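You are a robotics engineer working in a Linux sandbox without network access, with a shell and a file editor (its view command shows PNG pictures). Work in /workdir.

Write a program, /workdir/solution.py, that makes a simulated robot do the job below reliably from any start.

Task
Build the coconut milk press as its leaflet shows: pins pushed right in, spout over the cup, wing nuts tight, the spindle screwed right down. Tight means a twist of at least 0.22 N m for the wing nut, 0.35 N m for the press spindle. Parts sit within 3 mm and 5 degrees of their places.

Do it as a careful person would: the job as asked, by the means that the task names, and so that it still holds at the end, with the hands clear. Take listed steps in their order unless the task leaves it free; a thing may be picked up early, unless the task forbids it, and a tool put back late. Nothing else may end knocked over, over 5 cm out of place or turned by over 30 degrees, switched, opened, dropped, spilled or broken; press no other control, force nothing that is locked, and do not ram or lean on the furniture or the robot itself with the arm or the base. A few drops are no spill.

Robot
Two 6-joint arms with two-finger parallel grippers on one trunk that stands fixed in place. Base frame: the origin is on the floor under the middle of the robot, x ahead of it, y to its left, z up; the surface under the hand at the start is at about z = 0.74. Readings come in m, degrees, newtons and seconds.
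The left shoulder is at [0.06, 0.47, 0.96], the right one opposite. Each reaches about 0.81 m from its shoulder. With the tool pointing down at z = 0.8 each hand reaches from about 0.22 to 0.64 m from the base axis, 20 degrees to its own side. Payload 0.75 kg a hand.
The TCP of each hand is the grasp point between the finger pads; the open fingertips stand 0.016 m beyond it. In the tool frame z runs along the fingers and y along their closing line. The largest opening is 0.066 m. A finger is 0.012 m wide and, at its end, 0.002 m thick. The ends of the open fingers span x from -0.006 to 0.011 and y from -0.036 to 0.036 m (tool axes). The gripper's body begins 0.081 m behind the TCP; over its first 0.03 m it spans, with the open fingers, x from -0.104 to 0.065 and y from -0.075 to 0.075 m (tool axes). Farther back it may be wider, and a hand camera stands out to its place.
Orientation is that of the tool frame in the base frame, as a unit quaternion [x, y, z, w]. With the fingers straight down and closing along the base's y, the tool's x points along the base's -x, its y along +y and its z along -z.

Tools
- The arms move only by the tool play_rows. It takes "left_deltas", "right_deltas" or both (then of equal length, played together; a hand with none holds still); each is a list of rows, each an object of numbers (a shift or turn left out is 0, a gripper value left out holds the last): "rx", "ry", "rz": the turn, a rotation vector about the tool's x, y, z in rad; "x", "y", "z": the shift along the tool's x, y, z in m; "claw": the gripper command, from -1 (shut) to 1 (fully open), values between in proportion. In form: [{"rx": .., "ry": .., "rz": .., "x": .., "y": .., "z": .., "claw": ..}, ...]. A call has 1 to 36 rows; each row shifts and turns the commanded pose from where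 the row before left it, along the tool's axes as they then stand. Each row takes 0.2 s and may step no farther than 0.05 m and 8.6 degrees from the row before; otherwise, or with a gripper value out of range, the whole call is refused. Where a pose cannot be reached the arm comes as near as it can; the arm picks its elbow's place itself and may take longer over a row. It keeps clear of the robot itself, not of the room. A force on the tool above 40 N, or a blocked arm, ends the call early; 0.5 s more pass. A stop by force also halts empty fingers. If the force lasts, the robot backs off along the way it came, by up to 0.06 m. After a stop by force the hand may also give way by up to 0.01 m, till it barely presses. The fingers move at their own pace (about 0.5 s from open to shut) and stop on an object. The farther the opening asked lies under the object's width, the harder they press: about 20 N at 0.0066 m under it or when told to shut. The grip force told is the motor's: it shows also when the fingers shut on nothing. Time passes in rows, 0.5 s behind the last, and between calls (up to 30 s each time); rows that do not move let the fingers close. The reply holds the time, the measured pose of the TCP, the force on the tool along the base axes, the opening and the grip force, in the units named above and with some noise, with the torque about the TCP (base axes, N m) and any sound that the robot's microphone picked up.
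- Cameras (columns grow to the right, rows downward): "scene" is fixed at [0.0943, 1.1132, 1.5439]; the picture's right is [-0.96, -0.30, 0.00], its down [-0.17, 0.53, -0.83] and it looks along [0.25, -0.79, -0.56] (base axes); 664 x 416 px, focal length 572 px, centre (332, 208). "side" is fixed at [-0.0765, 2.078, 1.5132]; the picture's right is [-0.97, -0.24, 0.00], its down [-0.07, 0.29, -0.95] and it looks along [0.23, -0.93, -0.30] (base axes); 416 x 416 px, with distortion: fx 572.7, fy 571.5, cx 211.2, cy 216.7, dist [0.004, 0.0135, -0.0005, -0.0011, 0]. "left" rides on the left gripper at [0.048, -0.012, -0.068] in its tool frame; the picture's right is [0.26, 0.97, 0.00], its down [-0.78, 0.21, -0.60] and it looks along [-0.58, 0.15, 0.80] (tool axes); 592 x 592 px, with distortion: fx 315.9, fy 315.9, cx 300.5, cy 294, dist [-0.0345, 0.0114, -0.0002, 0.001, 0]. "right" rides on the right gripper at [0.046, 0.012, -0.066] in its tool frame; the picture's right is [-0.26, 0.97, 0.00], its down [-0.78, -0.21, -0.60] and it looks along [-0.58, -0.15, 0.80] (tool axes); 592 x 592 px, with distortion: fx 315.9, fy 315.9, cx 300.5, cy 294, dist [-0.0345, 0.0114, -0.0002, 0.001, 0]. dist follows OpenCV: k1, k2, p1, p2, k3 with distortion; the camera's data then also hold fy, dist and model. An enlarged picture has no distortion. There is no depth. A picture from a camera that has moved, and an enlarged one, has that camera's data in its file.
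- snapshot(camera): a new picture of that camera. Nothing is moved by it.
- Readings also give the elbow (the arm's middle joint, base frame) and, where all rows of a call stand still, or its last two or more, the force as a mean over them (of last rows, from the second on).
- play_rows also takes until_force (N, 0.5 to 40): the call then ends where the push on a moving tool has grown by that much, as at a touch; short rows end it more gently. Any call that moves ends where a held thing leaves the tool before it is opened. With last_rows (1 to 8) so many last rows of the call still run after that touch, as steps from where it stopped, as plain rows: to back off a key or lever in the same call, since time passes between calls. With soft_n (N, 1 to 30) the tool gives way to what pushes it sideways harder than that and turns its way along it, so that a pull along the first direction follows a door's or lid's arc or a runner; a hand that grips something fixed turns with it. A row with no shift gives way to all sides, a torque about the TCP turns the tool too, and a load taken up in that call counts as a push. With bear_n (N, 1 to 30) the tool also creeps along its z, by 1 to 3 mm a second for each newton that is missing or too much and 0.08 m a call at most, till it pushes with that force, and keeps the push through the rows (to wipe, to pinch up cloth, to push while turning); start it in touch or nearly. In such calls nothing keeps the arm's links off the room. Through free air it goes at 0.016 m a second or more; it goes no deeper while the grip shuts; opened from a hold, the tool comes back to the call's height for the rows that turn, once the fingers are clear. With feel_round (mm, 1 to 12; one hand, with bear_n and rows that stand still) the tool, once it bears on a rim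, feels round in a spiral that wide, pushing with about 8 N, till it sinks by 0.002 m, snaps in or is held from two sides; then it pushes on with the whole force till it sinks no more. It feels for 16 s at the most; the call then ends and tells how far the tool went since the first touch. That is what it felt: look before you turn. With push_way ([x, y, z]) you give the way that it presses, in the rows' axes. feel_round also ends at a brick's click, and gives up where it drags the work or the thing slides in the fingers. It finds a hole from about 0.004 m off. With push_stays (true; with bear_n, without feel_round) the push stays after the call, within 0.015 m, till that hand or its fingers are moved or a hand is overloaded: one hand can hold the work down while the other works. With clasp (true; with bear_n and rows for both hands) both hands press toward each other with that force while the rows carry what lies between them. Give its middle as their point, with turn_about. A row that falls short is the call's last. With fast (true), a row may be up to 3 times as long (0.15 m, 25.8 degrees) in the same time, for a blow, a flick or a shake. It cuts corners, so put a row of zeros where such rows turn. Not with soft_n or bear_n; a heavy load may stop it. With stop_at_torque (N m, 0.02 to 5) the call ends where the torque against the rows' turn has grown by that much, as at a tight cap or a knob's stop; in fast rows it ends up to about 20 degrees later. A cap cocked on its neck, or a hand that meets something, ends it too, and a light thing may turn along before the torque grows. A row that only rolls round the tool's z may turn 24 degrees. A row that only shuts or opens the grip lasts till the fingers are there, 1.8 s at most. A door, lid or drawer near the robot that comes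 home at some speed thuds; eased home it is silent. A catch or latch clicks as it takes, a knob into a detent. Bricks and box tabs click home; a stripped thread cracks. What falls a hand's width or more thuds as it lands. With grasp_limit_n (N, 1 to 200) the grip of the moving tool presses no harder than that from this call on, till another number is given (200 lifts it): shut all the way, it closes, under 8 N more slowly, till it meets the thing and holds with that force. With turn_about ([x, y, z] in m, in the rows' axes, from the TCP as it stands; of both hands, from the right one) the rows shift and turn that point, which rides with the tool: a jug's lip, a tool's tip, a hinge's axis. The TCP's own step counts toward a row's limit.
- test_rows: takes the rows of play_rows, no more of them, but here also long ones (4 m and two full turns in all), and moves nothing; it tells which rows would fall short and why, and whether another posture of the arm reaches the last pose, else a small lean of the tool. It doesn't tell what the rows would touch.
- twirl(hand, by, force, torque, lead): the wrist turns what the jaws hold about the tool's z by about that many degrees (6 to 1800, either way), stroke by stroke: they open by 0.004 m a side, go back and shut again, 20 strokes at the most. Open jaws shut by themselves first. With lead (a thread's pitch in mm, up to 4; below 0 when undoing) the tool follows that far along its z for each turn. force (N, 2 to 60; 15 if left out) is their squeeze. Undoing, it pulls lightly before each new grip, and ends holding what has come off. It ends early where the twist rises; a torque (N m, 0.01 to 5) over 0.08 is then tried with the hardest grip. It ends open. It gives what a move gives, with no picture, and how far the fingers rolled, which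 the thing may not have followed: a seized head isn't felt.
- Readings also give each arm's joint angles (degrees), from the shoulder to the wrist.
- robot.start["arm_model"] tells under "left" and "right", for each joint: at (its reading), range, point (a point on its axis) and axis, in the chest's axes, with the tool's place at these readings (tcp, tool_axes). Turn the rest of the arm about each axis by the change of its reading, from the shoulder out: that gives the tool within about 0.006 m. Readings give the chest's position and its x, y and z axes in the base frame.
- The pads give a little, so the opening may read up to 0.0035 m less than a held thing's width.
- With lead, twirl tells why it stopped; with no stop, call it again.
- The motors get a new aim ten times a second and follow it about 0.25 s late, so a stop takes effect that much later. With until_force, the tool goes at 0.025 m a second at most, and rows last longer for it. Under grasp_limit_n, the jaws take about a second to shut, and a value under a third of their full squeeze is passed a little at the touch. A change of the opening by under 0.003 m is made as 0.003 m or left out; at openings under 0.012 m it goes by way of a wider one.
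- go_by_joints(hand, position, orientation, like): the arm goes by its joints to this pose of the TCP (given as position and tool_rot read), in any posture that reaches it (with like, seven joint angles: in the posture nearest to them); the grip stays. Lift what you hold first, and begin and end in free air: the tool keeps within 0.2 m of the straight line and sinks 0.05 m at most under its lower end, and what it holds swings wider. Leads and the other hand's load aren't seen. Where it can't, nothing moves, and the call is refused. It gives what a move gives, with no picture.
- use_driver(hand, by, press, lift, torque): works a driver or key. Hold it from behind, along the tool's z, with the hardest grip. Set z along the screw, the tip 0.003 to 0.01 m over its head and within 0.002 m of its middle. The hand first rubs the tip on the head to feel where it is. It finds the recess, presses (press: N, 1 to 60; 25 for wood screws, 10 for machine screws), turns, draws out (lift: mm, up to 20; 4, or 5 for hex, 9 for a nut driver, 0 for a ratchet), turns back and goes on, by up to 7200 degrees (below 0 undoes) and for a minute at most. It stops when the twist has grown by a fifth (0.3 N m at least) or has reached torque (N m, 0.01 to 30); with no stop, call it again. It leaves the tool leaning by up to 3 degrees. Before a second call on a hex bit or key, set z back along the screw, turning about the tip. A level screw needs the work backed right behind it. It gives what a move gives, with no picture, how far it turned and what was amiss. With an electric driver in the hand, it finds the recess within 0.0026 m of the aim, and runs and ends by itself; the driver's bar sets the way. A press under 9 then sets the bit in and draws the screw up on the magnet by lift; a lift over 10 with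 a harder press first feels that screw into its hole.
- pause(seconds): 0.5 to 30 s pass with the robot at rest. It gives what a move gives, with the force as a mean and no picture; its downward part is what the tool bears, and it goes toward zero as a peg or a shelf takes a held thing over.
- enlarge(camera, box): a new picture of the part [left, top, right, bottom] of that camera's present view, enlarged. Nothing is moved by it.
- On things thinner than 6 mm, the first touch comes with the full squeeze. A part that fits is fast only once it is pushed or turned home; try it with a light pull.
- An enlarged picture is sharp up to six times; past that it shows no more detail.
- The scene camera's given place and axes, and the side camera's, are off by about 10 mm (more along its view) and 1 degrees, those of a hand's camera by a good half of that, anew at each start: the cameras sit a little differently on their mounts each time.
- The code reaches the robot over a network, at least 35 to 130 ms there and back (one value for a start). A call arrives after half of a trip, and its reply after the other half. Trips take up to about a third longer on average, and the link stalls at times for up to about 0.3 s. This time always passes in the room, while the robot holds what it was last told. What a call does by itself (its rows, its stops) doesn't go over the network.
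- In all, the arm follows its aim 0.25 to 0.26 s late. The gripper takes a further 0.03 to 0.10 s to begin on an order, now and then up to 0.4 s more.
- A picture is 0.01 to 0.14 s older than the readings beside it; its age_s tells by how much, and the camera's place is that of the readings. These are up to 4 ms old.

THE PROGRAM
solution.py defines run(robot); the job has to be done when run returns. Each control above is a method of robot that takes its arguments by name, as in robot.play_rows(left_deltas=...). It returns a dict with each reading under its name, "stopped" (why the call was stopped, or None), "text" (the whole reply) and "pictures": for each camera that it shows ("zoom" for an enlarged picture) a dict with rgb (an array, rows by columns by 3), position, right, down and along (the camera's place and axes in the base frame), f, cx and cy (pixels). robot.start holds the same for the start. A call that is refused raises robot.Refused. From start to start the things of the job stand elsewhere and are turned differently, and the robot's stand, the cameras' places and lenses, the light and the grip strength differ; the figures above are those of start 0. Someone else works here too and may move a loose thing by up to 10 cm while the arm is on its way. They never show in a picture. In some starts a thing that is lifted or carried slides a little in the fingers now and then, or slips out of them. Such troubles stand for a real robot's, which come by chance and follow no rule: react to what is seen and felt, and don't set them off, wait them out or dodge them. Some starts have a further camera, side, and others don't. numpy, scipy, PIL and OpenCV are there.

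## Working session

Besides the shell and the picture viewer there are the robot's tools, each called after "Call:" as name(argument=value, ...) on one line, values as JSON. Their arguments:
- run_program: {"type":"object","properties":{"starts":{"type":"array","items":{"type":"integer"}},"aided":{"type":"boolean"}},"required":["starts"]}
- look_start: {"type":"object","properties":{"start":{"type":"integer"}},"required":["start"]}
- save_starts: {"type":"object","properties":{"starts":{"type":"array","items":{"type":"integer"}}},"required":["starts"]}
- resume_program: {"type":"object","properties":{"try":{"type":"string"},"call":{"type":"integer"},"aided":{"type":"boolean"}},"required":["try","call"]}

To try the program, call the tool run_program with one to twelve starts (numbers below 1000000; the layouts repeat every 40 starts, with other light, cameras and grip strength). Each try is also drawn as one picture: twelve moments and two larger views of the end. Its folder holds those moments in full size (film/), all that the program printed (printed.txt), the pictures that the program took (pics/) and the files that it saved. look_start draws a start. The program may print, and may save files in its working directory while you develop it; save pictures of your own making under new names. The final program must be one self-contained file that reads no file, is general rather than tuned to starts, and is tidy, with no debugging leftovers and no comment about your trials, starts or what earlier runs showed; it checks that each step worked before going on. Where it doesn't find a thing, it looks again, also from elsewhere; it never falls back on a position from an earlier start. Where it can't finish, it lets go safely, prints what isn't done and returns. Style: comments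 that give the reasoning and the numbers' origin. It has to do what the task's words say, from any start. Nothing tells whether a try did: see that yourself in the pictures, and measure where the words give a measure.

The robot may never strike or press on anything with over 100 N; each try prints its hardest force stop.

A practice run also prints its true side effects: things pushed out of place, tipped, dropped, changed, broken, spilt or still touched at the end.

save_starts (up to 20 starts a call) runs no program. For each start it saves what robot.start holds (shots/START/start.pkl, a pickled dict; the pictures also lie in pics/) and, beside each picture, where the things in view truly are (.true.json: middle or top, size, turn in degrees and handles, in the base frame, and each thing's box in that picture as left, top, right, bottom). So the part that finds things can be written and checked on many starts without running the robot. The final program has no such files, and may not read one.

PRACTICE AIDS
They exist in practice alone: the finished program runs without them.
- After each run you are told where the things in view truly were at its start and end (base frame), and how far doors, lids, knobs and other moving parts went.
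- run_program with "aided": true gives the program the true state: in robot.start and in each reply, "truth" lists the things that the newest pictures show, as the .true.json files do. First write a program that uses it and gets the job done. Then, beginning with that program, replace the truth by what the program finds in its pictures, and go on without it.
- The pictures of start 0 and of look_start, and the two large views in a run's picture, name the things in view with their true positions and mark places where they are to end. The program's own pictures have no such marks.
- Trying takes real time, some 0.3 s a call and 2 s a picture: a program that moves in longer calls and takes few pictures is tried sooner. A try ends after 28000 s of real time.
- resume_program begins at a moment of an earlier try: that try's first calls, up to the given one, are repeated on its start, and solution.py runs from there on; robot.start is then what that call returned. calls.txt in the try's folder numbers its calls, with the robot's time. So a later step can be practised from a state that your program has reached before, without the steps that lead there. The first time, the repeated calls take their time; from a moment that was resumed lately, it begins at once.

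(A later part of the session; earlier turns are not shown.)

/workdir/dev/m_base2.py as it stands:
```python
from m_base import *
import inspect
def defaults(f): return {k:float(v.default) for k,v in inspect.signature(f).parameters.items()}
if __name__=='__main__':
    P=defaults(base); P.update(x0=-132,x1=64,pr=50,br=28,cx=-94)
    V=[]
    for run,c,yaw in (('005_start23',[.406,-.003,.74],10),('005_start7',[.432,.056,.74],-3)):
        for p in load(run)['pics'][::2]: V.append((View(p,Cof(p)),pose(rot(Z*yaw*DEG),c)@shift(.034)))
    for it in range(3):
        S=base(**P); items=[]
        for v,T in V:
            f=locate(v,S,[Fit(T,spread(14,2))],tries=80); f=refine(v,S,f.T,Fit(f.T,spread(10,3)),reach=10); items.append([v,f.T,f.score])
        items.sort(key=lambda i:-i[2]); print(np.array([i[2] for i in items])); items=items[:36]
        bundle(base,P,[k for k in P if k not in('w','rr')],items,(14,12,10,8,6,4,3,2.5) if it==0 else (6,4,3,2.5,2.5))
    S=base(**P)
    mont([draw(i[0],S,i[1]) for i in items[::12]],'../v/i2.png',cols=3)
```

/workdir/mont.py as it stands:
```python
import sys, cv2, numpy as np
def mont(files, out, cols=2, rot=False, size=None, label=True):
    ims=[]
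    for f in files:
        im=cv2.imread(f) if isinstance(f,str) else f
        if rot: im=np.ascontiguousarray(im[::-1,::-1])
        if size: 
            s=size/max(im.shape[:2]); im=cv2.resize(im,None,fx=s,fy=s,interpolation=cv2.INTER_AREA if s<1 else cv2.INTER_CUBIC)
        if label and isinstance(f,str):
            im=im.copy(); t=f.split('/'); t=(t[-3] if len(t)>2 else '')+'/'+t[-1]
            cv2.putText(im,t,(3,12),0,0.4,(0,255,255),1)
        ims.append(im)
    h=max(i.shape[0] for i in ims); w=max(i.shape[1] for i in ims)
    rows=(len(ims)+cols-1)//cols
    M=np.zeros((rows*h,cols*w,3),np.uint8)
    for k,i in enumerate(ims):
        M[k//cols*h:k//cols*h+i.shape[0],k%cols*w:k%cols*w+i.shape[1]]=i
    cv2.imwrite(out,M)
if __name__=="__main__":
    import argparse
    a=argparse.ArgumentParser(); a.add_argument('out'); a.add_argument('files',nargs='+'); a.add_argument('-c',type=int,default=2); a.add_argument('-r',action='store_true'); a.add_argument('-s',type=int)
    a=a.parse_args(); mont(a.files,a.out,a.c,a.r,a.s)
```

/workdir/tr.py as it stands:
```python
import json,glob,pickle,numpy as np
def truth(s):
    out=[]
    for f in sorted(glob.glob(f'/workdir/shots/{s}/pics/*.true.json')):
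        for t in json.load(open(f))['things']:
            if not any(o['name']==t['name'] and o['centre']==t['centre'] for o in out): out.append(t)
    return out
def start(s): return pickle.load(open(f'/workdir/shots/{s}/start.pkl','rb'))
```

```bash
cd /workdir/runs; cat > /workdir/dev/lg <<'E'
#!/bin/bash
# lg RUN FROM_PATTERN [TO_PATTERN]: part of a log without the noise
awk -v a="$2" -v b="${3:-ZZZ}" '$0~a{on=1} on&&$0~b{exit} on' /workdir/runs/$1/log.txt | grep -v "^$\|^!! $\|^     doubt${V:+ZZ}\|^      v${V:+ZZ}" | sed 's/np.float64//g; s/array//g; s/  */ /g' | cut -c1-${W:-190}
E
chmod +x /workdir/dev/lg; sort -k2 -n /tmp/mon.txt | tail -1; V=1 ../dev/lg 034_start13 '## cup' | head -42; ../dev/lg 034_start14 '## tow' '## cup'
```

```text
20:12:07 1345 1.93
## cup
cup plan 0.01 ('left', ([ 0., 0., 26.]), 10, 10) 0.0s
 v41 hover 0.87 [-1.13 -5.51 -5.76 0.21 0.05 0. ]
 width 53.9 of 53.0 [ 1.08 1.15 0.92 0.04 -0.26 0.06]
 v42 left cup 0.76 share 1.00 [-0.74 -0.71 -2.71 -0.02 0.05 -0.02]
 v43 left base 0.62 share 0.15 [ 1.18 -0.5 0.56 -0.1 0.8 0.06]
 v43 left cup 0.80 share 1.00 [-0.02 -0.06 -0.22 0.06 0.01 -0. ]
 doubt 0.41 [-0.62 -0.08 0.78]
 v44 right base 0.80 share 0.18 [-0.66 2.02 1.19 0.31 -0.65 0.1 ]
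 v44 right cup 0.73 share 0.65 [ 2.41 1.04 -1.54 0.61 0.66 0.09]
 doubt 0.98 [-0.45 0.87 -0.21]
 v45 right base 0.61 share 0.19 [ 3.02 -2.06 1.14 -0.33 -0.46 -0.07]
 v45 right cup 0.58 share 0.85 [-1.06 0.91 -0.56 0. -0.9 -0.05]
 doubt 0.24 [-0.02 0.99 -0.13]
 lined up, doubt 0.24 [ 0.96 -1.97 -5.88 -1.16 -0.33 0.2 ]
 F 0 short 0.9 [ 0.95 -0.32] [-0.2 -0.2 3. ]
 doubt 1.50 [0. 0. 1.]
 v46 left base 0.80 share 0.18 [ 1.31 -0.17 -0.98 0.2 -0.25 -0.26]
 v46 left cup 0.86 share 0.93 [ 1.36 6.9 3.65 -0.18 0.4 0.13]
 doubt 1.10 [-0.19 -0.87 -0.47]
 v47 right base 0.62 share 0.27 [ 5.86 -2.06 -1.66 -0.04 0.05 0.24]
 v47 right cup 0.83 share 1.00 [-14.18 -7.68 6.55 -0.29 -0.23 0.33]
 doubt 1.91 [-0.79 -0.2 0.58]
 v48 left base 0.77 share 0.18 [-1.4 0.16 -0.63 0.1 -0.25 -0.34]
 v48 left cup 0.83 share 1.00 [12.31 10.82 -2.53 0.3 0.27 -0.85]
 inspect cup score 0.86 [ 2.32 6.83 3.48 -0.05 0.04 0. ]
 doubt 1.50 [1. 0. 0.]
 v49 left base 0.83 share 0.17 [-1.08 0.24 -0.8 0.06 -0.19 -0.31]
 v49 left cup 0.84 share 1.00 [ 0.31 1.12 0.57 0.05 -0.03 0. ]
 doubt 1.08 [-0.18 -0.87 -0.47]
 v50 right base 0.58 share 0.32 [ 4.95 -1.41 -1.22 -0.12 0.04 0.19]
 v50 right cup 0.84 share 1.00 [-15.27 -11.11 5.07 -0.35 -0.16 0.24]
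 doubt 1.91 [-0.79 -0.21 0.57]
 v51 left base 0.77 share 0.18 [-2.31 0.46 -0.31 0.07 -0.16 -0.35]
 v51 left cup 0.84 share 1.00 [12.53 10.95 -2.7 0.31 0.2 -0.5 ]
 inspect cup score 0.84 [ 2.31 6.87 3.5 -0.02 0.03 0. ]
Trouble: the cup doesn't sit right.
cup plan 0.02 ('left', ([ 0., 0., 26.]), 0, 0) 0.0s
 v52 hover 0.86 [-3.1 -6.83 1.12 0.14 0.02 -0. ]
 width 53.6 of 53.0 [ 1.02 -1.76 1.12 -0.27 -0.04 0.42]
 v53 left cup 0.80 share 1.00 [-0.29 0.68 -1.71 -0.65 -0.32 0.01]
 v54 left base 0.52 share 0.14 [-2.94 0.76 1.18 0.03 0.01 -0.04]
## tow
tow 69.07350930736119 ('right', ([ 0. , -0.08, 0.03]), ([ 0.51, -0.04]), (54.09992638556652), [])
 v40 hover 0.73 [-0.23 0.79 -1.5 0.41 0.1 -0.02]
 width 36.3 of 36.3 [ 0.92 1.23 1.69 0.22 -0.12 0.07]
 behind [-12.75 18.44 -0. ] [13.2 2.5 -9.2] 0.0009119132711469247
 behind [-9.93 16.9 -0. ] [ 0.7 -11.6 -0.4] 0.0013715925430862752
 behind [-3.33 10.25 -0. ] [ -8. -20.6 2.4] 0.002140386513442505
 behind [-0.46 1.49 -0. ] [ -6.3 -19.6 -0.9] 0.0018260940057395203
right score 0.70 [ 4.06 -1.37 -0.02 0.32 0.02 -3.38]
left score 0.72 [ 1.7 -0.41 -0.41 -0.09 0.04 -0.04]
right score 0.69 [ 1.18 1.04 -0.1 0.04 -0.51 -0.04]
tow 60.023601714001444 None
== checkpoint tow call 103 t 167
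```

```bash
cd /workdir; python mont.py v/n7.png runs/034_start13/ov/04{1,6,7}.jpg -c 3 -s 592; grep -n "cup" dev/m_parts.py | head -20
```

```text
3:def cup(r=27,h=38,ri=25.5,fl=2,rb=25.5,rf=24.5):
47:    if name in('white milk cup','press basket','press plunger','drip pan','press post','press crosshead','press frame board'): Rs=[rot(Z*(y+np.pi/2))]
53:B={'white milk cup':(cup,['r','h']),'drip pan':(pan,['r','h']),'press basket':(basket,['r','h']),'press plunger':(plunger,['r','h']),'press post':(post,['a']),'locking pin':(pin,['R']),'wing nut':(nut,['r']),'press crosshead':(head,['hy']),'press spindle':(spindle,['R','H']),'press frame board':(board,['w','l'])}
```

View /workdir/v/n7.png

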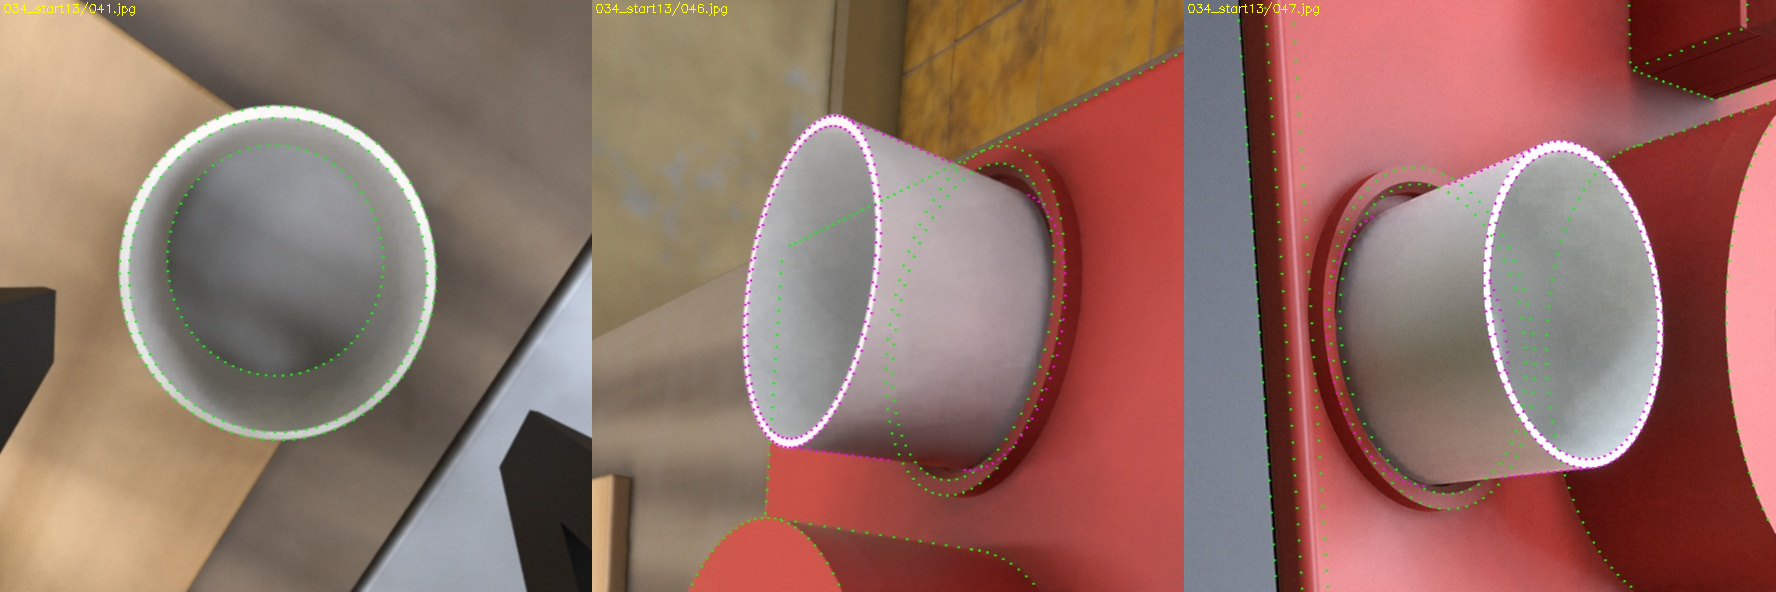

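```bash
cd /workdir; ls; wc -l src/*; ls runs | tail -20
```

```text
dev
mont.py
pics
runs
shots
solution.py
src
start0
tr.py
v
   152 src/00_head.py
   138 src/10_shape.py
   240 src/20_fit.py
   232 src/30_parts.py
   282 src/40_arm.py
   142 src/45_things.py
   121 src/50_rig.py
   236 src/55_eyes.py
   300 src/60_find.py
   174 src/70_plan.py
   280 src/75_hands.py
    94 src/80_tow.py
   117 src/85_screw.py
   236 src/90_job.py
  2744 total
023_start5
024_start5
025_start5
026_start5
027_start5
028_start5
029_start5
030_start5
031_start5
032_start5
033_start11
033_start12
033_start8
033_start9
034_start11
034_start12
034_start13
034_start14
034_start8
034_start9
```

```bash
cd /workdir; cat src/00_head.py src/10_shape.py src/20_fit.py
```

```text
"""Build the coconut milk press with two soft-jointed arms and their hand cameras."""
import contextlib
import functools
import itertools
import time

import cv2
import numpy as np
from scipy.linalg import block_diag
from scipy.spatial import ConvexHull
from scipy.spatial.distance import cdist

DEG = np.pi / 180
MM = 1e-3
X, Y, Z = np.eye(3)
HANDS = ("left", "right")


# ---------------------------------------------------------------- geometry
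# A pose is a 4 x 4 matrix. A small change of a pose is six numbers: a shift and a rotation
# vector, both along the axes of the frame that the pose is given in.

norm = np.linalg.norm


def unit(v):
    v = np.asarray(v, float)
    return v / np.maximum(norm(v, axis=-1, keepdims=True), 1e-12)


def cross(a, b):
    """Cross product along the last axis; several times quicker than numpy's on small arrays."""
    a, b = np.asarray(a, float), np.asarray(b, float)
    return a[..., [1, 2, 0]] * b[..., [2, 0, 1]] - a[..., [2, 0, 1]] * b[..., [1, 2, 0]]


def rot(v):
    """Matrix of a rotation vector."""
    return cv2.Rodrigues(np.array(v, float))[0]


def rotvec(R):
    """Rotation vector of a matrix."""
    v = np.array([R[2, 1] - R[1, 2], R[0, 2] - R[2, 0], R[1, 0] - R[0, 1]]) / 2
    s, c = norm(v), (np.trace(R[:3, :3]) - 1) / 2
    if c < -0.99:
        return cv2.Rodrigues(np.array(R[:3, :3]))[0].ravel()
    return v * (np.arctan2(s, c) / s) if s > 1e-12 else v


def pose(R=None, p=(0, 0, 0)):
    T = np.eye(4)
    if R is not None:
        T[:3, :3] = R
    T[:3, 3] = p
    return T


def shift(x=0.0, y=0.0, z=0.0):
    return pose(None, (x, y, z))


def turn(axis, angle):
    return pose(rot(np.asarray(axis, float) * angle))


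def inv(T):
    return pose(T[:3, :3].T, -T[:3, :3].T @ T[:3, 3])


def around(T, point, v):
    """One pose or many, turned by the rotation vector v about a point."""
    return pose(rot(v), point - rot(v) @ point) @ T


def carry(T, points):
    """Points taken out of the frame T."""
    return np.asarray(points, float) @ T[:3, :3].T + T[:3, 3]


def placed(T, balls):
    """Balls (x, y, z, radius) taken out of one frame T or many."""
    centres = balls[:, :3] @ np.swapaxes(T[..., :3, :3], -1, -2) + T[..., None, :3, 3]
    return np.concatenate([centres, np.broadcast_to(balls[:, 3:], centres.shape[:-1] + (1,))], -1)


def moved(T, by):
    """One pose or many, shifted along the outer axes."""
    T = np.array(T)
    T[..., :3, 3] += by
    return T


def nudged(T, change, about=None):
    """T after a small change whose rotation is about a point (T's origin if none is given)."""
    about = T[:3, 3] if about is None else about
    R = rot(change[3:])
    return pose(R @ T[:3, :3], about + R @ (T[:3, 3] - about) + change[:3])


def change(A, B, point=(0, 0, 0)):
    """The small change that takes A to B, told at a point of the moving body."""
    return np.r_[carry(B, point) - carry(A, point), rotvec(B[:3, :3] @ A[:3, :3].T)]


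def between(A, B, t):
    return nudged(A, change(A, B) * t)


def angle(a, b):
    return float(np.arctan2(norm(cross(a, b)), np.dot(a, b)))


def swing(a, b):
    """The shortest rotation that takes direction a to direction b."""
    return rot(unit(cross(a, b)) * angle(a, b))


def heading(v):
    return float(np.arctan2(v[1], v[0]))


def wrap(a, period=2 * np.pi):
    return (a + period / 2) % period - period / 2


def level(a):
    """The level unit vector with this heading."""
    return np.array([np.cos(a), np.sin(a), 0.0])


def frame(z, y, p=(0, 0, 0)):
    """The pose with this z axis whose y axis lies as near as it can to the given one."""
    z = unit(z)
    x = unit(cross(y, z))
    return pose(np.column_stack([x, cross(z, x), z]), p)


def spread(shift_mm, turn_deg):
    """Covariance of a pose from standard deviations, one for all axes or one for each."""
    return np.diag(np.r_[np.ones(3) * shift_mm * MM, np.ones(3) * turn_deg * DEG] ** 2)


def lever(arm):
    """The matrix that tells a small change at a point so far from where it was told."""
    return np.block([[np.eye(3), cross(np.eye(3), arm).T], [np.zeros((3, 3)), np.eye(3)]])


def turned(cov, R):
    """A pose covariance taken out of the axes R."""
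    M = np.kron(np.eye(2), R[:3, :3])
    return M @ cov @ M.T


# ---------------------------------------------------------------- shapes

class Shape:
    """A rigid thing, built in mm from convex blocks and round pieces (which may be bored).

    The solids tell what hides what and what would collide. The samples are points on the edges
    that a camera can see; one with a radius stands for the outline of a round piece or a rounded
    edge, which lies that far beside the sample, square to the line of sight.
    """

    def __init__(self, step=3.0):
        self.step = step
        self.blocks, self.rounds, self.samples, self.corners, self.paint = [], [], [], [], []

    def line(self, a, b, F=np.eye(4), radius=0.0, blur=0.0):
        """A straight edge. blur (mm) is how loosely the picture's edge is tied to it."""
        a, b = carry(F, a), carry(F, b)
        n = max(1, round(norm(b - a) / self.step))
        for t in (np.arange(n) + 0.5) / n:
            self.samples.append([*(a + (b - a) * t), *unit(b - a), radius, blur])

    def outline(self, a, b, radius, F=np.eye(4), blur=0.0):
        for side in (1, -1):
            self.line(a, b, F, side * radius, blur)

    def circle(self, r, z, F=np.eye(4), blur=0.0, arc=(0, 360)):
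        span = (arc[1] - arc[0]) * DEG
        n = max(8, round(r * span / self.step))
        for a in arc[0] * DEG + (np.arange(n) + 0.5) / n * span:
            self.samples.append([*carry(F, r * level(a) + z * Z), *(F[:3, :3] @ level(a + np.pi / 2)), 0, blur])

    def loop(self, polygon, z, F=np.eye(4), blur=0.0):
        for a, b in zip(polygon, np.roll(polygon, -1, 0)):
            self.line([*a, z], [*b, z], F, blur=blur)

    def hull(self, points, F=np.eye(4)):
        """A convex solid that has no edges of its own."""
        points = carry(F, points)
        self.blocks.append(np.unique(ConvexHull(points).equations.round(7), axis=0))
        self.corners += list(points)

    def prism(self, polygon, z0, z1, F=np.eye(4), edges="tbs", blur=0.0):
        """edges names those that show: top, bottom, sides."""
        self.hull([[*p, z] for p in polygon for z in (z0, z1)], F)
        for letter, z in (("b", z0), ("t", z1)):
            if letter in edges:
                self.loop(polygon, z, F, blur)
        if "s" in edges:
            for p in polygon:
                self.line([*p, z0], [*p, z1], F, blur=blur)

    def round(self, r, z0, z1, F=np.eye(4), bore=0.0, edges="tbs", blur=0.0):
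        """edges: top, bottom, sides, and T, B for the bore's top and bottom."""
        self.rounds.append([*carry(F, z0 * Z), *F[:3, 2], z1 - z0, r, bore])
        self.corners += [carry(F, r * level(a) + z * Z) for a in np.arange(16) * np.pi / 8 for z in (z0, z1)]
        for letter, radius, z in (("t", r, z1), ("b", r, z0), ("T", bore, z1), ("B", bore, z0)):
            if letter in edges:
                self.circle(radius, z, F, blur)
        if "s" in edges:
            self.outline(z0 * Z, z1 * Z, r, F, blur)

    def finish(self):
        """Pack everything into arrays, in metres."""
        s = np.array(self.samples).reshape(-1, 8)
        self.points, self.tangents, self.radii, self.blur = s[:, :3] * MM, s[:, 3:6], s[:, 6] * MM, s[:, 7] * MM
        faces = max([len(b) for b in self.blocks], default=1)
        self.planes = np.array([np.resize(b, (faces, 4)) for b in self.blocks]).reshape(-1, faces, 4) * [1, 1, 1, MM]
        self.tubes = np.array(self.rounds).reshape(-1, 9) * [MM, MM, MM, 1, 1, 1, MM, MM, MM]
        self.corners = np.array(self.corners) * MM
        self.middle = (self.corners.min(0) + self.corners.max(0)) / 2
        self.size = norm(self.corners - self.middle, axis=1).max()
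        return self

    def gap(self, points):
        """Distance of points from the solids, below zero inside; too small rather than too big."""
        best = np.full(len(points), np.inf)
        for planes in self.planes:
            best = np.minimum(best, (planes[:, :3] @ points.T + planes[:, 3:]).max(0))
        for t in self.tubes:
            d = points - t[:3]
            z = d @ t[3:6]
            r = np.sqrt(np.maximum(np.einsum("ij,ij->i", d, d) - z * z, 0))
            across = np.maximum(r - t[7], t[8] - r) if t[8] else r - t[7]
            best = np.minimum(best, np.maximum(across, np.maximum(-z, z - t[6])))
        return best

    def hides(self, eye, points, grow=-0.15 * MM):
        """Which points are hidden from the eye. The solids are shrunk a little by default, so
        that they don't hide their own edges."""
        rays = points - eye
        hidden = np.zeros(len(points), bool)
        with np.errstate(all="ignore"):
            if len(self.planes):
                start = (self.planes[..., :3] @ eye + self.planes[..., 3] - grow)[..., None]
                rate = self.planes[..., :3] @ rays.T
                t = -start / rate
                enter = np.where(rate < 0, t, 0).max(1)
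                leave = np.where(rate >= 0, t, 1).min(1)
                hidden |= (np.minimum(leave, 1) > np.maximum(enter, 0)).any(0)
            if len(self.tubes):
                d, axis = eye - self.tubes[:, :3], self.tubes[:, 3:6]
                length, r, bore = self.tubes[:, 6:].T[..., None]
                z, rate = (d * axis).sum(1, keepdims=True), axis @ rays.T
                a = (rays * rays).sum(1) - rate ** 2
                b = d @ rays.T - z * rate
                c = (d * d).sum(1, keepdims=True) - z * z
                t0, t1 = (-grow - z) / rate, (length + grow - z) / rate
                half = np.sqrt(b * b - a * (c - (r + grow) ** 2))
                enter = np.maximum(np.maximum(np.minimum(t0, t1), (-b - half) / a), 0)
                leave = np.minimum(np.minimum(np.maximum(t0, t1), (-b + half) / a), 1)
                half = np.sqrt(b * b - a * (c - (bore - grow) ** 2))
                through = (bore > 0) & ((-b - half) / a <= enter) & ((-b + half) / a >= leave)
                hidden |= ((leave > enter) & ~through).any(0)
        return hidden

    def edges_from(self, eye):
        """The samples as seen from the eye, and which of them the shape itself leaves in view."""
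        sight = eye - self.points
        sight -= self.tangents * (sight * self.tangents).sum(1, keepdims=True)
        far = np.maximum(norm(sight, axis=1, keepdims=True), 1e-6)
        r = self.radii[:, None]
        k = np.clip(r / far, -1, 1)
        points = self.points + r * (np.sqrt(1 - k * k) * cross(self.tangents, sight) + k * sight) / far
        return points, ~self.hides(eye, points)


def rectangle(x0, x1, y0, y1):
    return np.array([[x0, y0], [x1, y0], [x1, y1], [x0, y1]], float)


def square(half):
    return rectangle(-half, half, -half, half)


ALONG_X = turn(Y, np.pi / 2)     # frames whose z runs along the part's x or y
ALONG_Y = turn(X, -np.pi / 2)


# ---------------------------------------------------------------- fitting shapes to pictures

COLOURS = ("red", "brass", "wood", "black")


class View:
    """An undistorted picture with the camera's pose C, and the things that stand in its way."""

    BINS, SLIDE = 8, 48  # the coarse search: edge directions told apart, pixels of its widest shift

    def __init__(self, picture, C):
        self.rgb, self.C = picture["rgb"], C
        self.f, self.centre = picture["f"], np.array([picture["cx"], picture["cy"]]) - 0.5
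        self.limit = np.array(self.rgb.shape[1::-1]) - 1
        self.blinds = []  # (shape, pose, margin)
        self.cache = {}

    @property
    def eye(self):
        return self.C[:3, 3]

    def project(self, points):
        p = (points - self.eye) @ self.C[:3, :3]
        depth = np.maximum(p[..., 2:], 1e-3)
        return self.centre + self.f * p[..., :2] / depth, depth[..., 0]

    def rays(self, uv):
        uv = np.asarray(uv, float)
        return np.concatenate([(uv - self.centre) / self.f, np.ones_like(uv[..., :1])], -1) @ self.C[:3, :3].T

    def on_level(self, uv, z):
        """Where the lines of sight through these pixels meet the height z."""
        rays = self.rays(uv)
        return self.eye + rays * ((z - self.eye[2]) / np.minimum(rays[..., 2:], -1e-3))

    def sees(self, points, border=3, blinds=()):
        """Which points are in the picture and not hidden; with blinds None, nothing hides."""
        uv, _ = self.project(points)
        seen = ((uv > border) & (uv < self.limit - border)).all(1)
        if blinds is not None and seen.any():
            rays = unit(points[seen] - self.eye)
            axis = unit(rays.mean(0))
            wide = np.arccos(min((rays @ axis).min(), 1))
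            for shape, T, margin in itertools.chain(self.blinds, blinds):
                toward = T[:3, :3] @ shape.middle + T[:3, 3] - self.eye
                far = norm(toward)
                if far < shape.size or np.arccos(min(toward @ axis / far, 1)) < wide + np.arcsin(shape.size / far):
                    back = inv(T)
                    seen[seen] = ~shape.hides(carry(back, self.eye), carry(back, points[seen]), margin)
        return seen

    def gradients(self, level=0):
        """Colour gradients of the picture halved so many times, and the size of their noise."""
        if level not in self.cache:
            image = self.rgb.astype(np.float32)
            for _ in range(level):
                image = cv2.pyrDown(image)
            image = cv2.GaussianBlur(image, (0, 0), 0.6 if level else 0.9)
            gx, gy = (cv2.Sobel(image, cv2.CV_32F, *d, scale=1 / 8) for d in ((1, 0), (0, 1)))
            noise = np.median(norm(gx[::5, ::5], axis=2))
            self.cache[level] = gx, gy, max(float(noise), 0.4)
        return self.cache[level]

    def colours(self):
        """A mask for each of COLOURS. Red paint and brass lie on opposite sides of the wood's hue,
        whatever the brightness; the boards' wood is far warmer than steel or paper."""
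        if "colours" not in self.cache:
            r, g, b = cv2.GaussianBlur(self.rgb.astype(np.float32), (0, 0), 1.2).transpose(2, 0, 1) + 8
            hue = 1.3 * (r - g) / (r + g) - (g - b) / (g + b)
            hue -= np.clip(np.median(hue), -0.06, 0.06)  # takes out a colour cast
            masks = hue > 0.2, hue < -0.12, (r > 1.25 * b) & (hue < 0.2), (r < 0.8 * np.percentile(r, 60)) & (r < 1.25 * b)
            self.cache["colours"] = dict(zip(COLOURS, masks))
        return self.cache["colours"]

    def responses(self, level):
        """For each edge direction a map, 0 to 255, of how clearly such an edge lies near a pixel;
        after those, one for each colour."""
        if ("responses", level) not in self.cache:
            gx, gy, noise = self.gradients(level)
            xx, xy, yy = (np.einsum("ijk,ijk->ij", a, b) for a, b in ((gx, gx), (gx, gy), (gy, gy)))
            power = np.sqrt((xx - yy) ** 2 + 4 * xy ** 2) + 1e-6
            strength = np.sqrt(power)
            # Dividing by the surroundings' strength thins wide edges and mutes busy textures.
            clear = power / (power + (2.5 * noise + 1) ** 2 + 0.7 * cv2.blur(strength, (7, 7)) ** 2)
            c, s = (xx - yy) / power, 2 * xy / power
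            maps = []
            for a in np.arange(self.BINS) * 2 * np.pi / self.BINS:
                agree = np.maximum(c * np.float32(np.cos(a)) + s * np.float32(np.sin(a)), 0)
                maps.append(cv2.dilate(clear * agree * agree, cv2.getStructuringElement(cv2.MORPH_CROSS, (3, 3))))
            maps += [mask[::2 ** level, ::2 ** level] for mask in self.colours().values()]
            pad = 2 * self.SLIDE + 2  # outside the picture nothing is known
            self.cache["responses", level] = np.pad(np.uint8(np.array(maps) * 255), ((0, 0), (pad, pad), (pad, pad)), constant_values=64)
        return self.cache["responses", level]

    def slide(self, uv, maps, weights, level, half):
        """The mean response (0 to 1) of these maps at these pixels, shifted by up to half (x, y) pixels of a level."""
        windows = np.lib.stride_tricks.sliding_window_view(self.responses(level), tuple(2 * half[::-1] + 1), (1, 2))
        at = np.clip(np.round(uv / 2 ** level) + 2 * self.SLIDE + 2 - half, 0, np.array(windows.shape[2:0:-1]) - 1).astype(int)
        return np.tensordot(np.float32(weights / weights.sum() / 255), windows[maps, at[:, 1], at[:, 0]], 1)

    def edges_across(self, uv, normals, reach, level=0):
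        """Up to four edges that cross each search line: offsets (full-size pixels) and clearness."""
        gx, gy, noise = self.gradients(level)
        scale = 2 ** level
        steps = np.arange(-int(reach / scale) - 2, int(reach / scale) + 3, dtype=np.float32)
        grid = (uv[:, None] / scale + steps[:, None] * normals[:, None]).astype(np.float32)
        nx, ny = normals.T.astype(np.float32)[..., None, None]
        across = along = 0
        for side in (-1.5, 0, 1.5):
            at = grid + np.float32(side) * np.concatenate([-ny, nx], 2)
            a, b = (cv2.remap(g, at, None, cv2.INTER_LINEAR) for g in (gx, gy))
            across, along = across + (a * nx + b * ny) / 3, along + (b * nx - a * ny) / 3
        g, slant = norm(across, axis=2), norm(along, axis=2)[:, 1:-1]
        before, here, after = g[:, :-2], g[:, 1:-1], g[:, 2:]
        peak = (here > before) & (here >= after) & (slant < 0.5 * here)
        clear = peak * here ** 2 / (here ** 2 + (3 * noise + 0.6) ** 2)
        offsets = steps[1:-1] + 0.5 * (after - before) / np.maximum(2 * here - before - after, 1e-6) * peak
        best = np.argsort(-clear, 1)[:, :4]
        return np.take_along_axis(offsets, best, 1) * scale, np.take_along_axis(clear, best, 1)


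class Trace:
    """The edges of a shape at pose T as a view would show them."""

    def __init__(self, view, shape, T, blinds=(), most=500):
        points, seen = shape.edges_from(carry(inv(T), view.eye))
        points = carry(T, points)
        whole = max(seen.sum(), 1)
        seen[seen] = view.sees(points[seen], blinds=blinds)
        self.share = seen.sum() / whole
        index = np.flatnonzero(seen)
        uv, depth = view.project(points[index])
        # Samples that fall together, as those of a rim seen edge-on do, share one vote.
        cell = 2 * shape.step * MM * view.f / norm(carry(T, shape.middle) - view.eye)
        _, cells, crowds = np.unique(np.floor(uv / cell) @ [1, 4096], return_inverse=True, return_counts=True)
        some = np.linspace(0, len(index) - 1, min(most, len(index))).astype(int)
        index, uv, depth, weights = index[some], uv[some], depth[some], np.minimum(2.5 / crowds[cells[some]], 1)
        along = view.project(points[index] + 1e-4 * shape.tangents[index] @ T[:3, :3].T)[0] - uv
        # An edge that points at the camera has no direction in the picture.
        keep = norm(along, axis=1) * depth / view.f > 0.2e-4
        self.index, self.uv, self.depth, self.weights = index[keep], uv[keep], depth[keep], weights[keep]
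        self.points, self.normals = points[self.index], unit(along[keep] @ [[0, 1], [-1, 0]])
        self.bins = np.round(np.arctan2(*self.normals.T[::-1]) / np.pi * view.BINS).astype(int) % view.BINS
        self.blur = shape.blur[self.index] * view.f / self.depth
        # Pixels across the edge for each metre that the sample moves, then for each unit of pose.
        off_axis = ((self.uv - view.centre) * self.normals).sum(1) / view.f
        self.slope = np.column_stack([self.normals, -off_axis]) @ view.C[:3, :3].T * (view.f / self.depth)[:, None]
        self.J = np.hstack([self.slope, cross(self.points - carry(T, shape.middle), self.slope)])

    def __len__(self):
        return len(self.index)


class Fit:
    """A pose with its covariance (about the shape's middle), and how well the picture bears it
    out: score is the share of the expected edges that were found, share the part that was in view."""

    def __init__(self, T, cov, score=0.0, share=0.0, surprise=0.0):
        self.T, self.cov, self.score, self.share, self.surprise = T, cov, score, share, surprise

    @property
    def merit(self):
        return self.score - 0.004 * self.surprise


def assign(offsets, clear, expected, width):
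    """Each sample's likeliest edge offset, and the chance that it has found its edge at all."""
    w = clear * np.exp(-0.5 * ((offsets - expected[:, None]) / width[:, None]) ** 2)
    sharp = w ** 3 + 1e-30
    return (sharp * offsets).sum(1) / sharp.sum(1), w.max(1)


def refine(view, shape, T, prior, blinds=(), reach=6.0):
    """Pull the shape's edges onto the picture's, from T on, weighing them against the prior Fit."""
    firm = np.linalg.inv(prior.cov)
    reaches = [reach * 0.5 ** k for k in range(4) if reach * 0.5 ** k > 4] + [3.5, 2.5]
    for reach in reaches:
        trace = Trace(view, shape, T, blinds, 500 if reach < 3 else 250)
        if len(trace) < 12:
            return Fit(prior.T, prior.cov)
        offsets, clear = view.edges_across(trace.uv, trace.normals, reach + 2, int(reach > 9))
        away = change(prior.T, T, shape.middle)
        step = np.zeros(6)
        for width in (0.6 * reach, 0.45 * reach, 0.35 * reach):
            width = np.hypot(width, trace.blur)
            target, found = assign(offsets, clear, trace.J @ step, width)
            # Neighbouring samples share their errors, so they count as at most 60 of their own.
            weight = found / width ** 2 * min(1, 60 / len(trace))
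            information = firm + trace.J.T @ (trace.J * weight[:, None])
            step = np.linalg.solve(information, trace.J.T @ (weight * target) - firm @ away)
        T = nudged(T, step, carry(T, shape.middle))
    found = assign(offsets, clear, trace.J @ step, np.hypot(1.3, trace.blur))[1]
    away += step
    return Fit(T, np.linalg.inv(information), found @ trace.weights / (trace.weights.sum() + 3), trace.share, away @ firm @ away)


def scan(view, shape, prior, blinds=(), tries=40, keep=3):
    """Coarse search: poses drawn from the prior are each slid over the picture.
    Gives the best few as (response, pose, pixels of the search grid)."""
    trace = Trace(view, shape, prior.T, blinds, 120)
    if len(trace) < 12:
        return []
    middle = carry(prior.T, shape.middle)
    arms = trace.points - middle
    basis = np.eye(6) * 1e-5
    moves = (view.project(trace.points + basis[:, None, :3] + cross(basis[:, None, 3:], arms))[0] - trace.uv) / 1e-5
    slide = moves.mean(1).T
    slide_cov = slide @ prior.cov @ slide.T
    gain = prior.cov @ slide.T @ np.linalg.inv(slide_cov)
    draws = np.random.default_rng(0).standard_normal((tries, 6)) @ np.linalg.cholesky(prior.cov).T * 1.2
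    draws[0] = 0
    draws -= draws @ slide.T @ gain.T  # what is left once the slide is taken out
    warps = np.einsum("kp,pnd->knd", draws, moves)
    width = 3 * np.sqrt(np.diag(slide_cov))
    level = int(np.clip(np.log2(max(np.sqrt((warps ** 2).mean()) / 2.5, width.max() / 24, 1)) + 0.5, 0, 3))
    scale = 2 ** level
    half = np.minimum(np.ceil(width / scale), view.SLIDE).astype(int)
    grid = np.stack(np.meshgrid(*(np.arange(-h, h + 1) for h in half)), -1) * scale
    far = np.einsum("ijd,de,ije->ij", grid, np.linalg.inv(slide_cov), grid)
    results = []
    for draw, warp in zip(draws, warps):
        response = view.slide(trace.uv + warp, trace.bins, trace.weights, level, half) - 0.004 * far
        best = np.unravel_index(response.argmax(), response.shape)
        results.append((response[best], draw + gain @ grid[best], warp + grid[best]))
    results.sort(key=lambda r: -r[0])
    chosen = []
    for r in results:
        if len(chosen) < keep and all(np.abs(r[2] - c[2]).mean() > scale for c in chosen):
            chosen.append(r)
    return [(response, nudged(prior.T, step, middle), scale) for response, step, _ in chosen]


def locate(view, shape, priors, blinds=(), tries=40, keep=3):
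    """The best fit of a shape in a view, starting from one or more prior Fits."""
    starts = [(*s, prior) for prior in priors for s in scan(view, shape, prior, blinds, tries, keep)]
    starts.sort(key=lambda s: -s[0])
    fits = [refine(view, shape, T, prior, blinds, 3.5 * scale + 1.5) for _, T, scale, prior in starts[:keep + len(priors) // 4]]
    return max(fits, key=lambda f: f.merit, default=Fit(priors[0].T, priors[0].cov))
```

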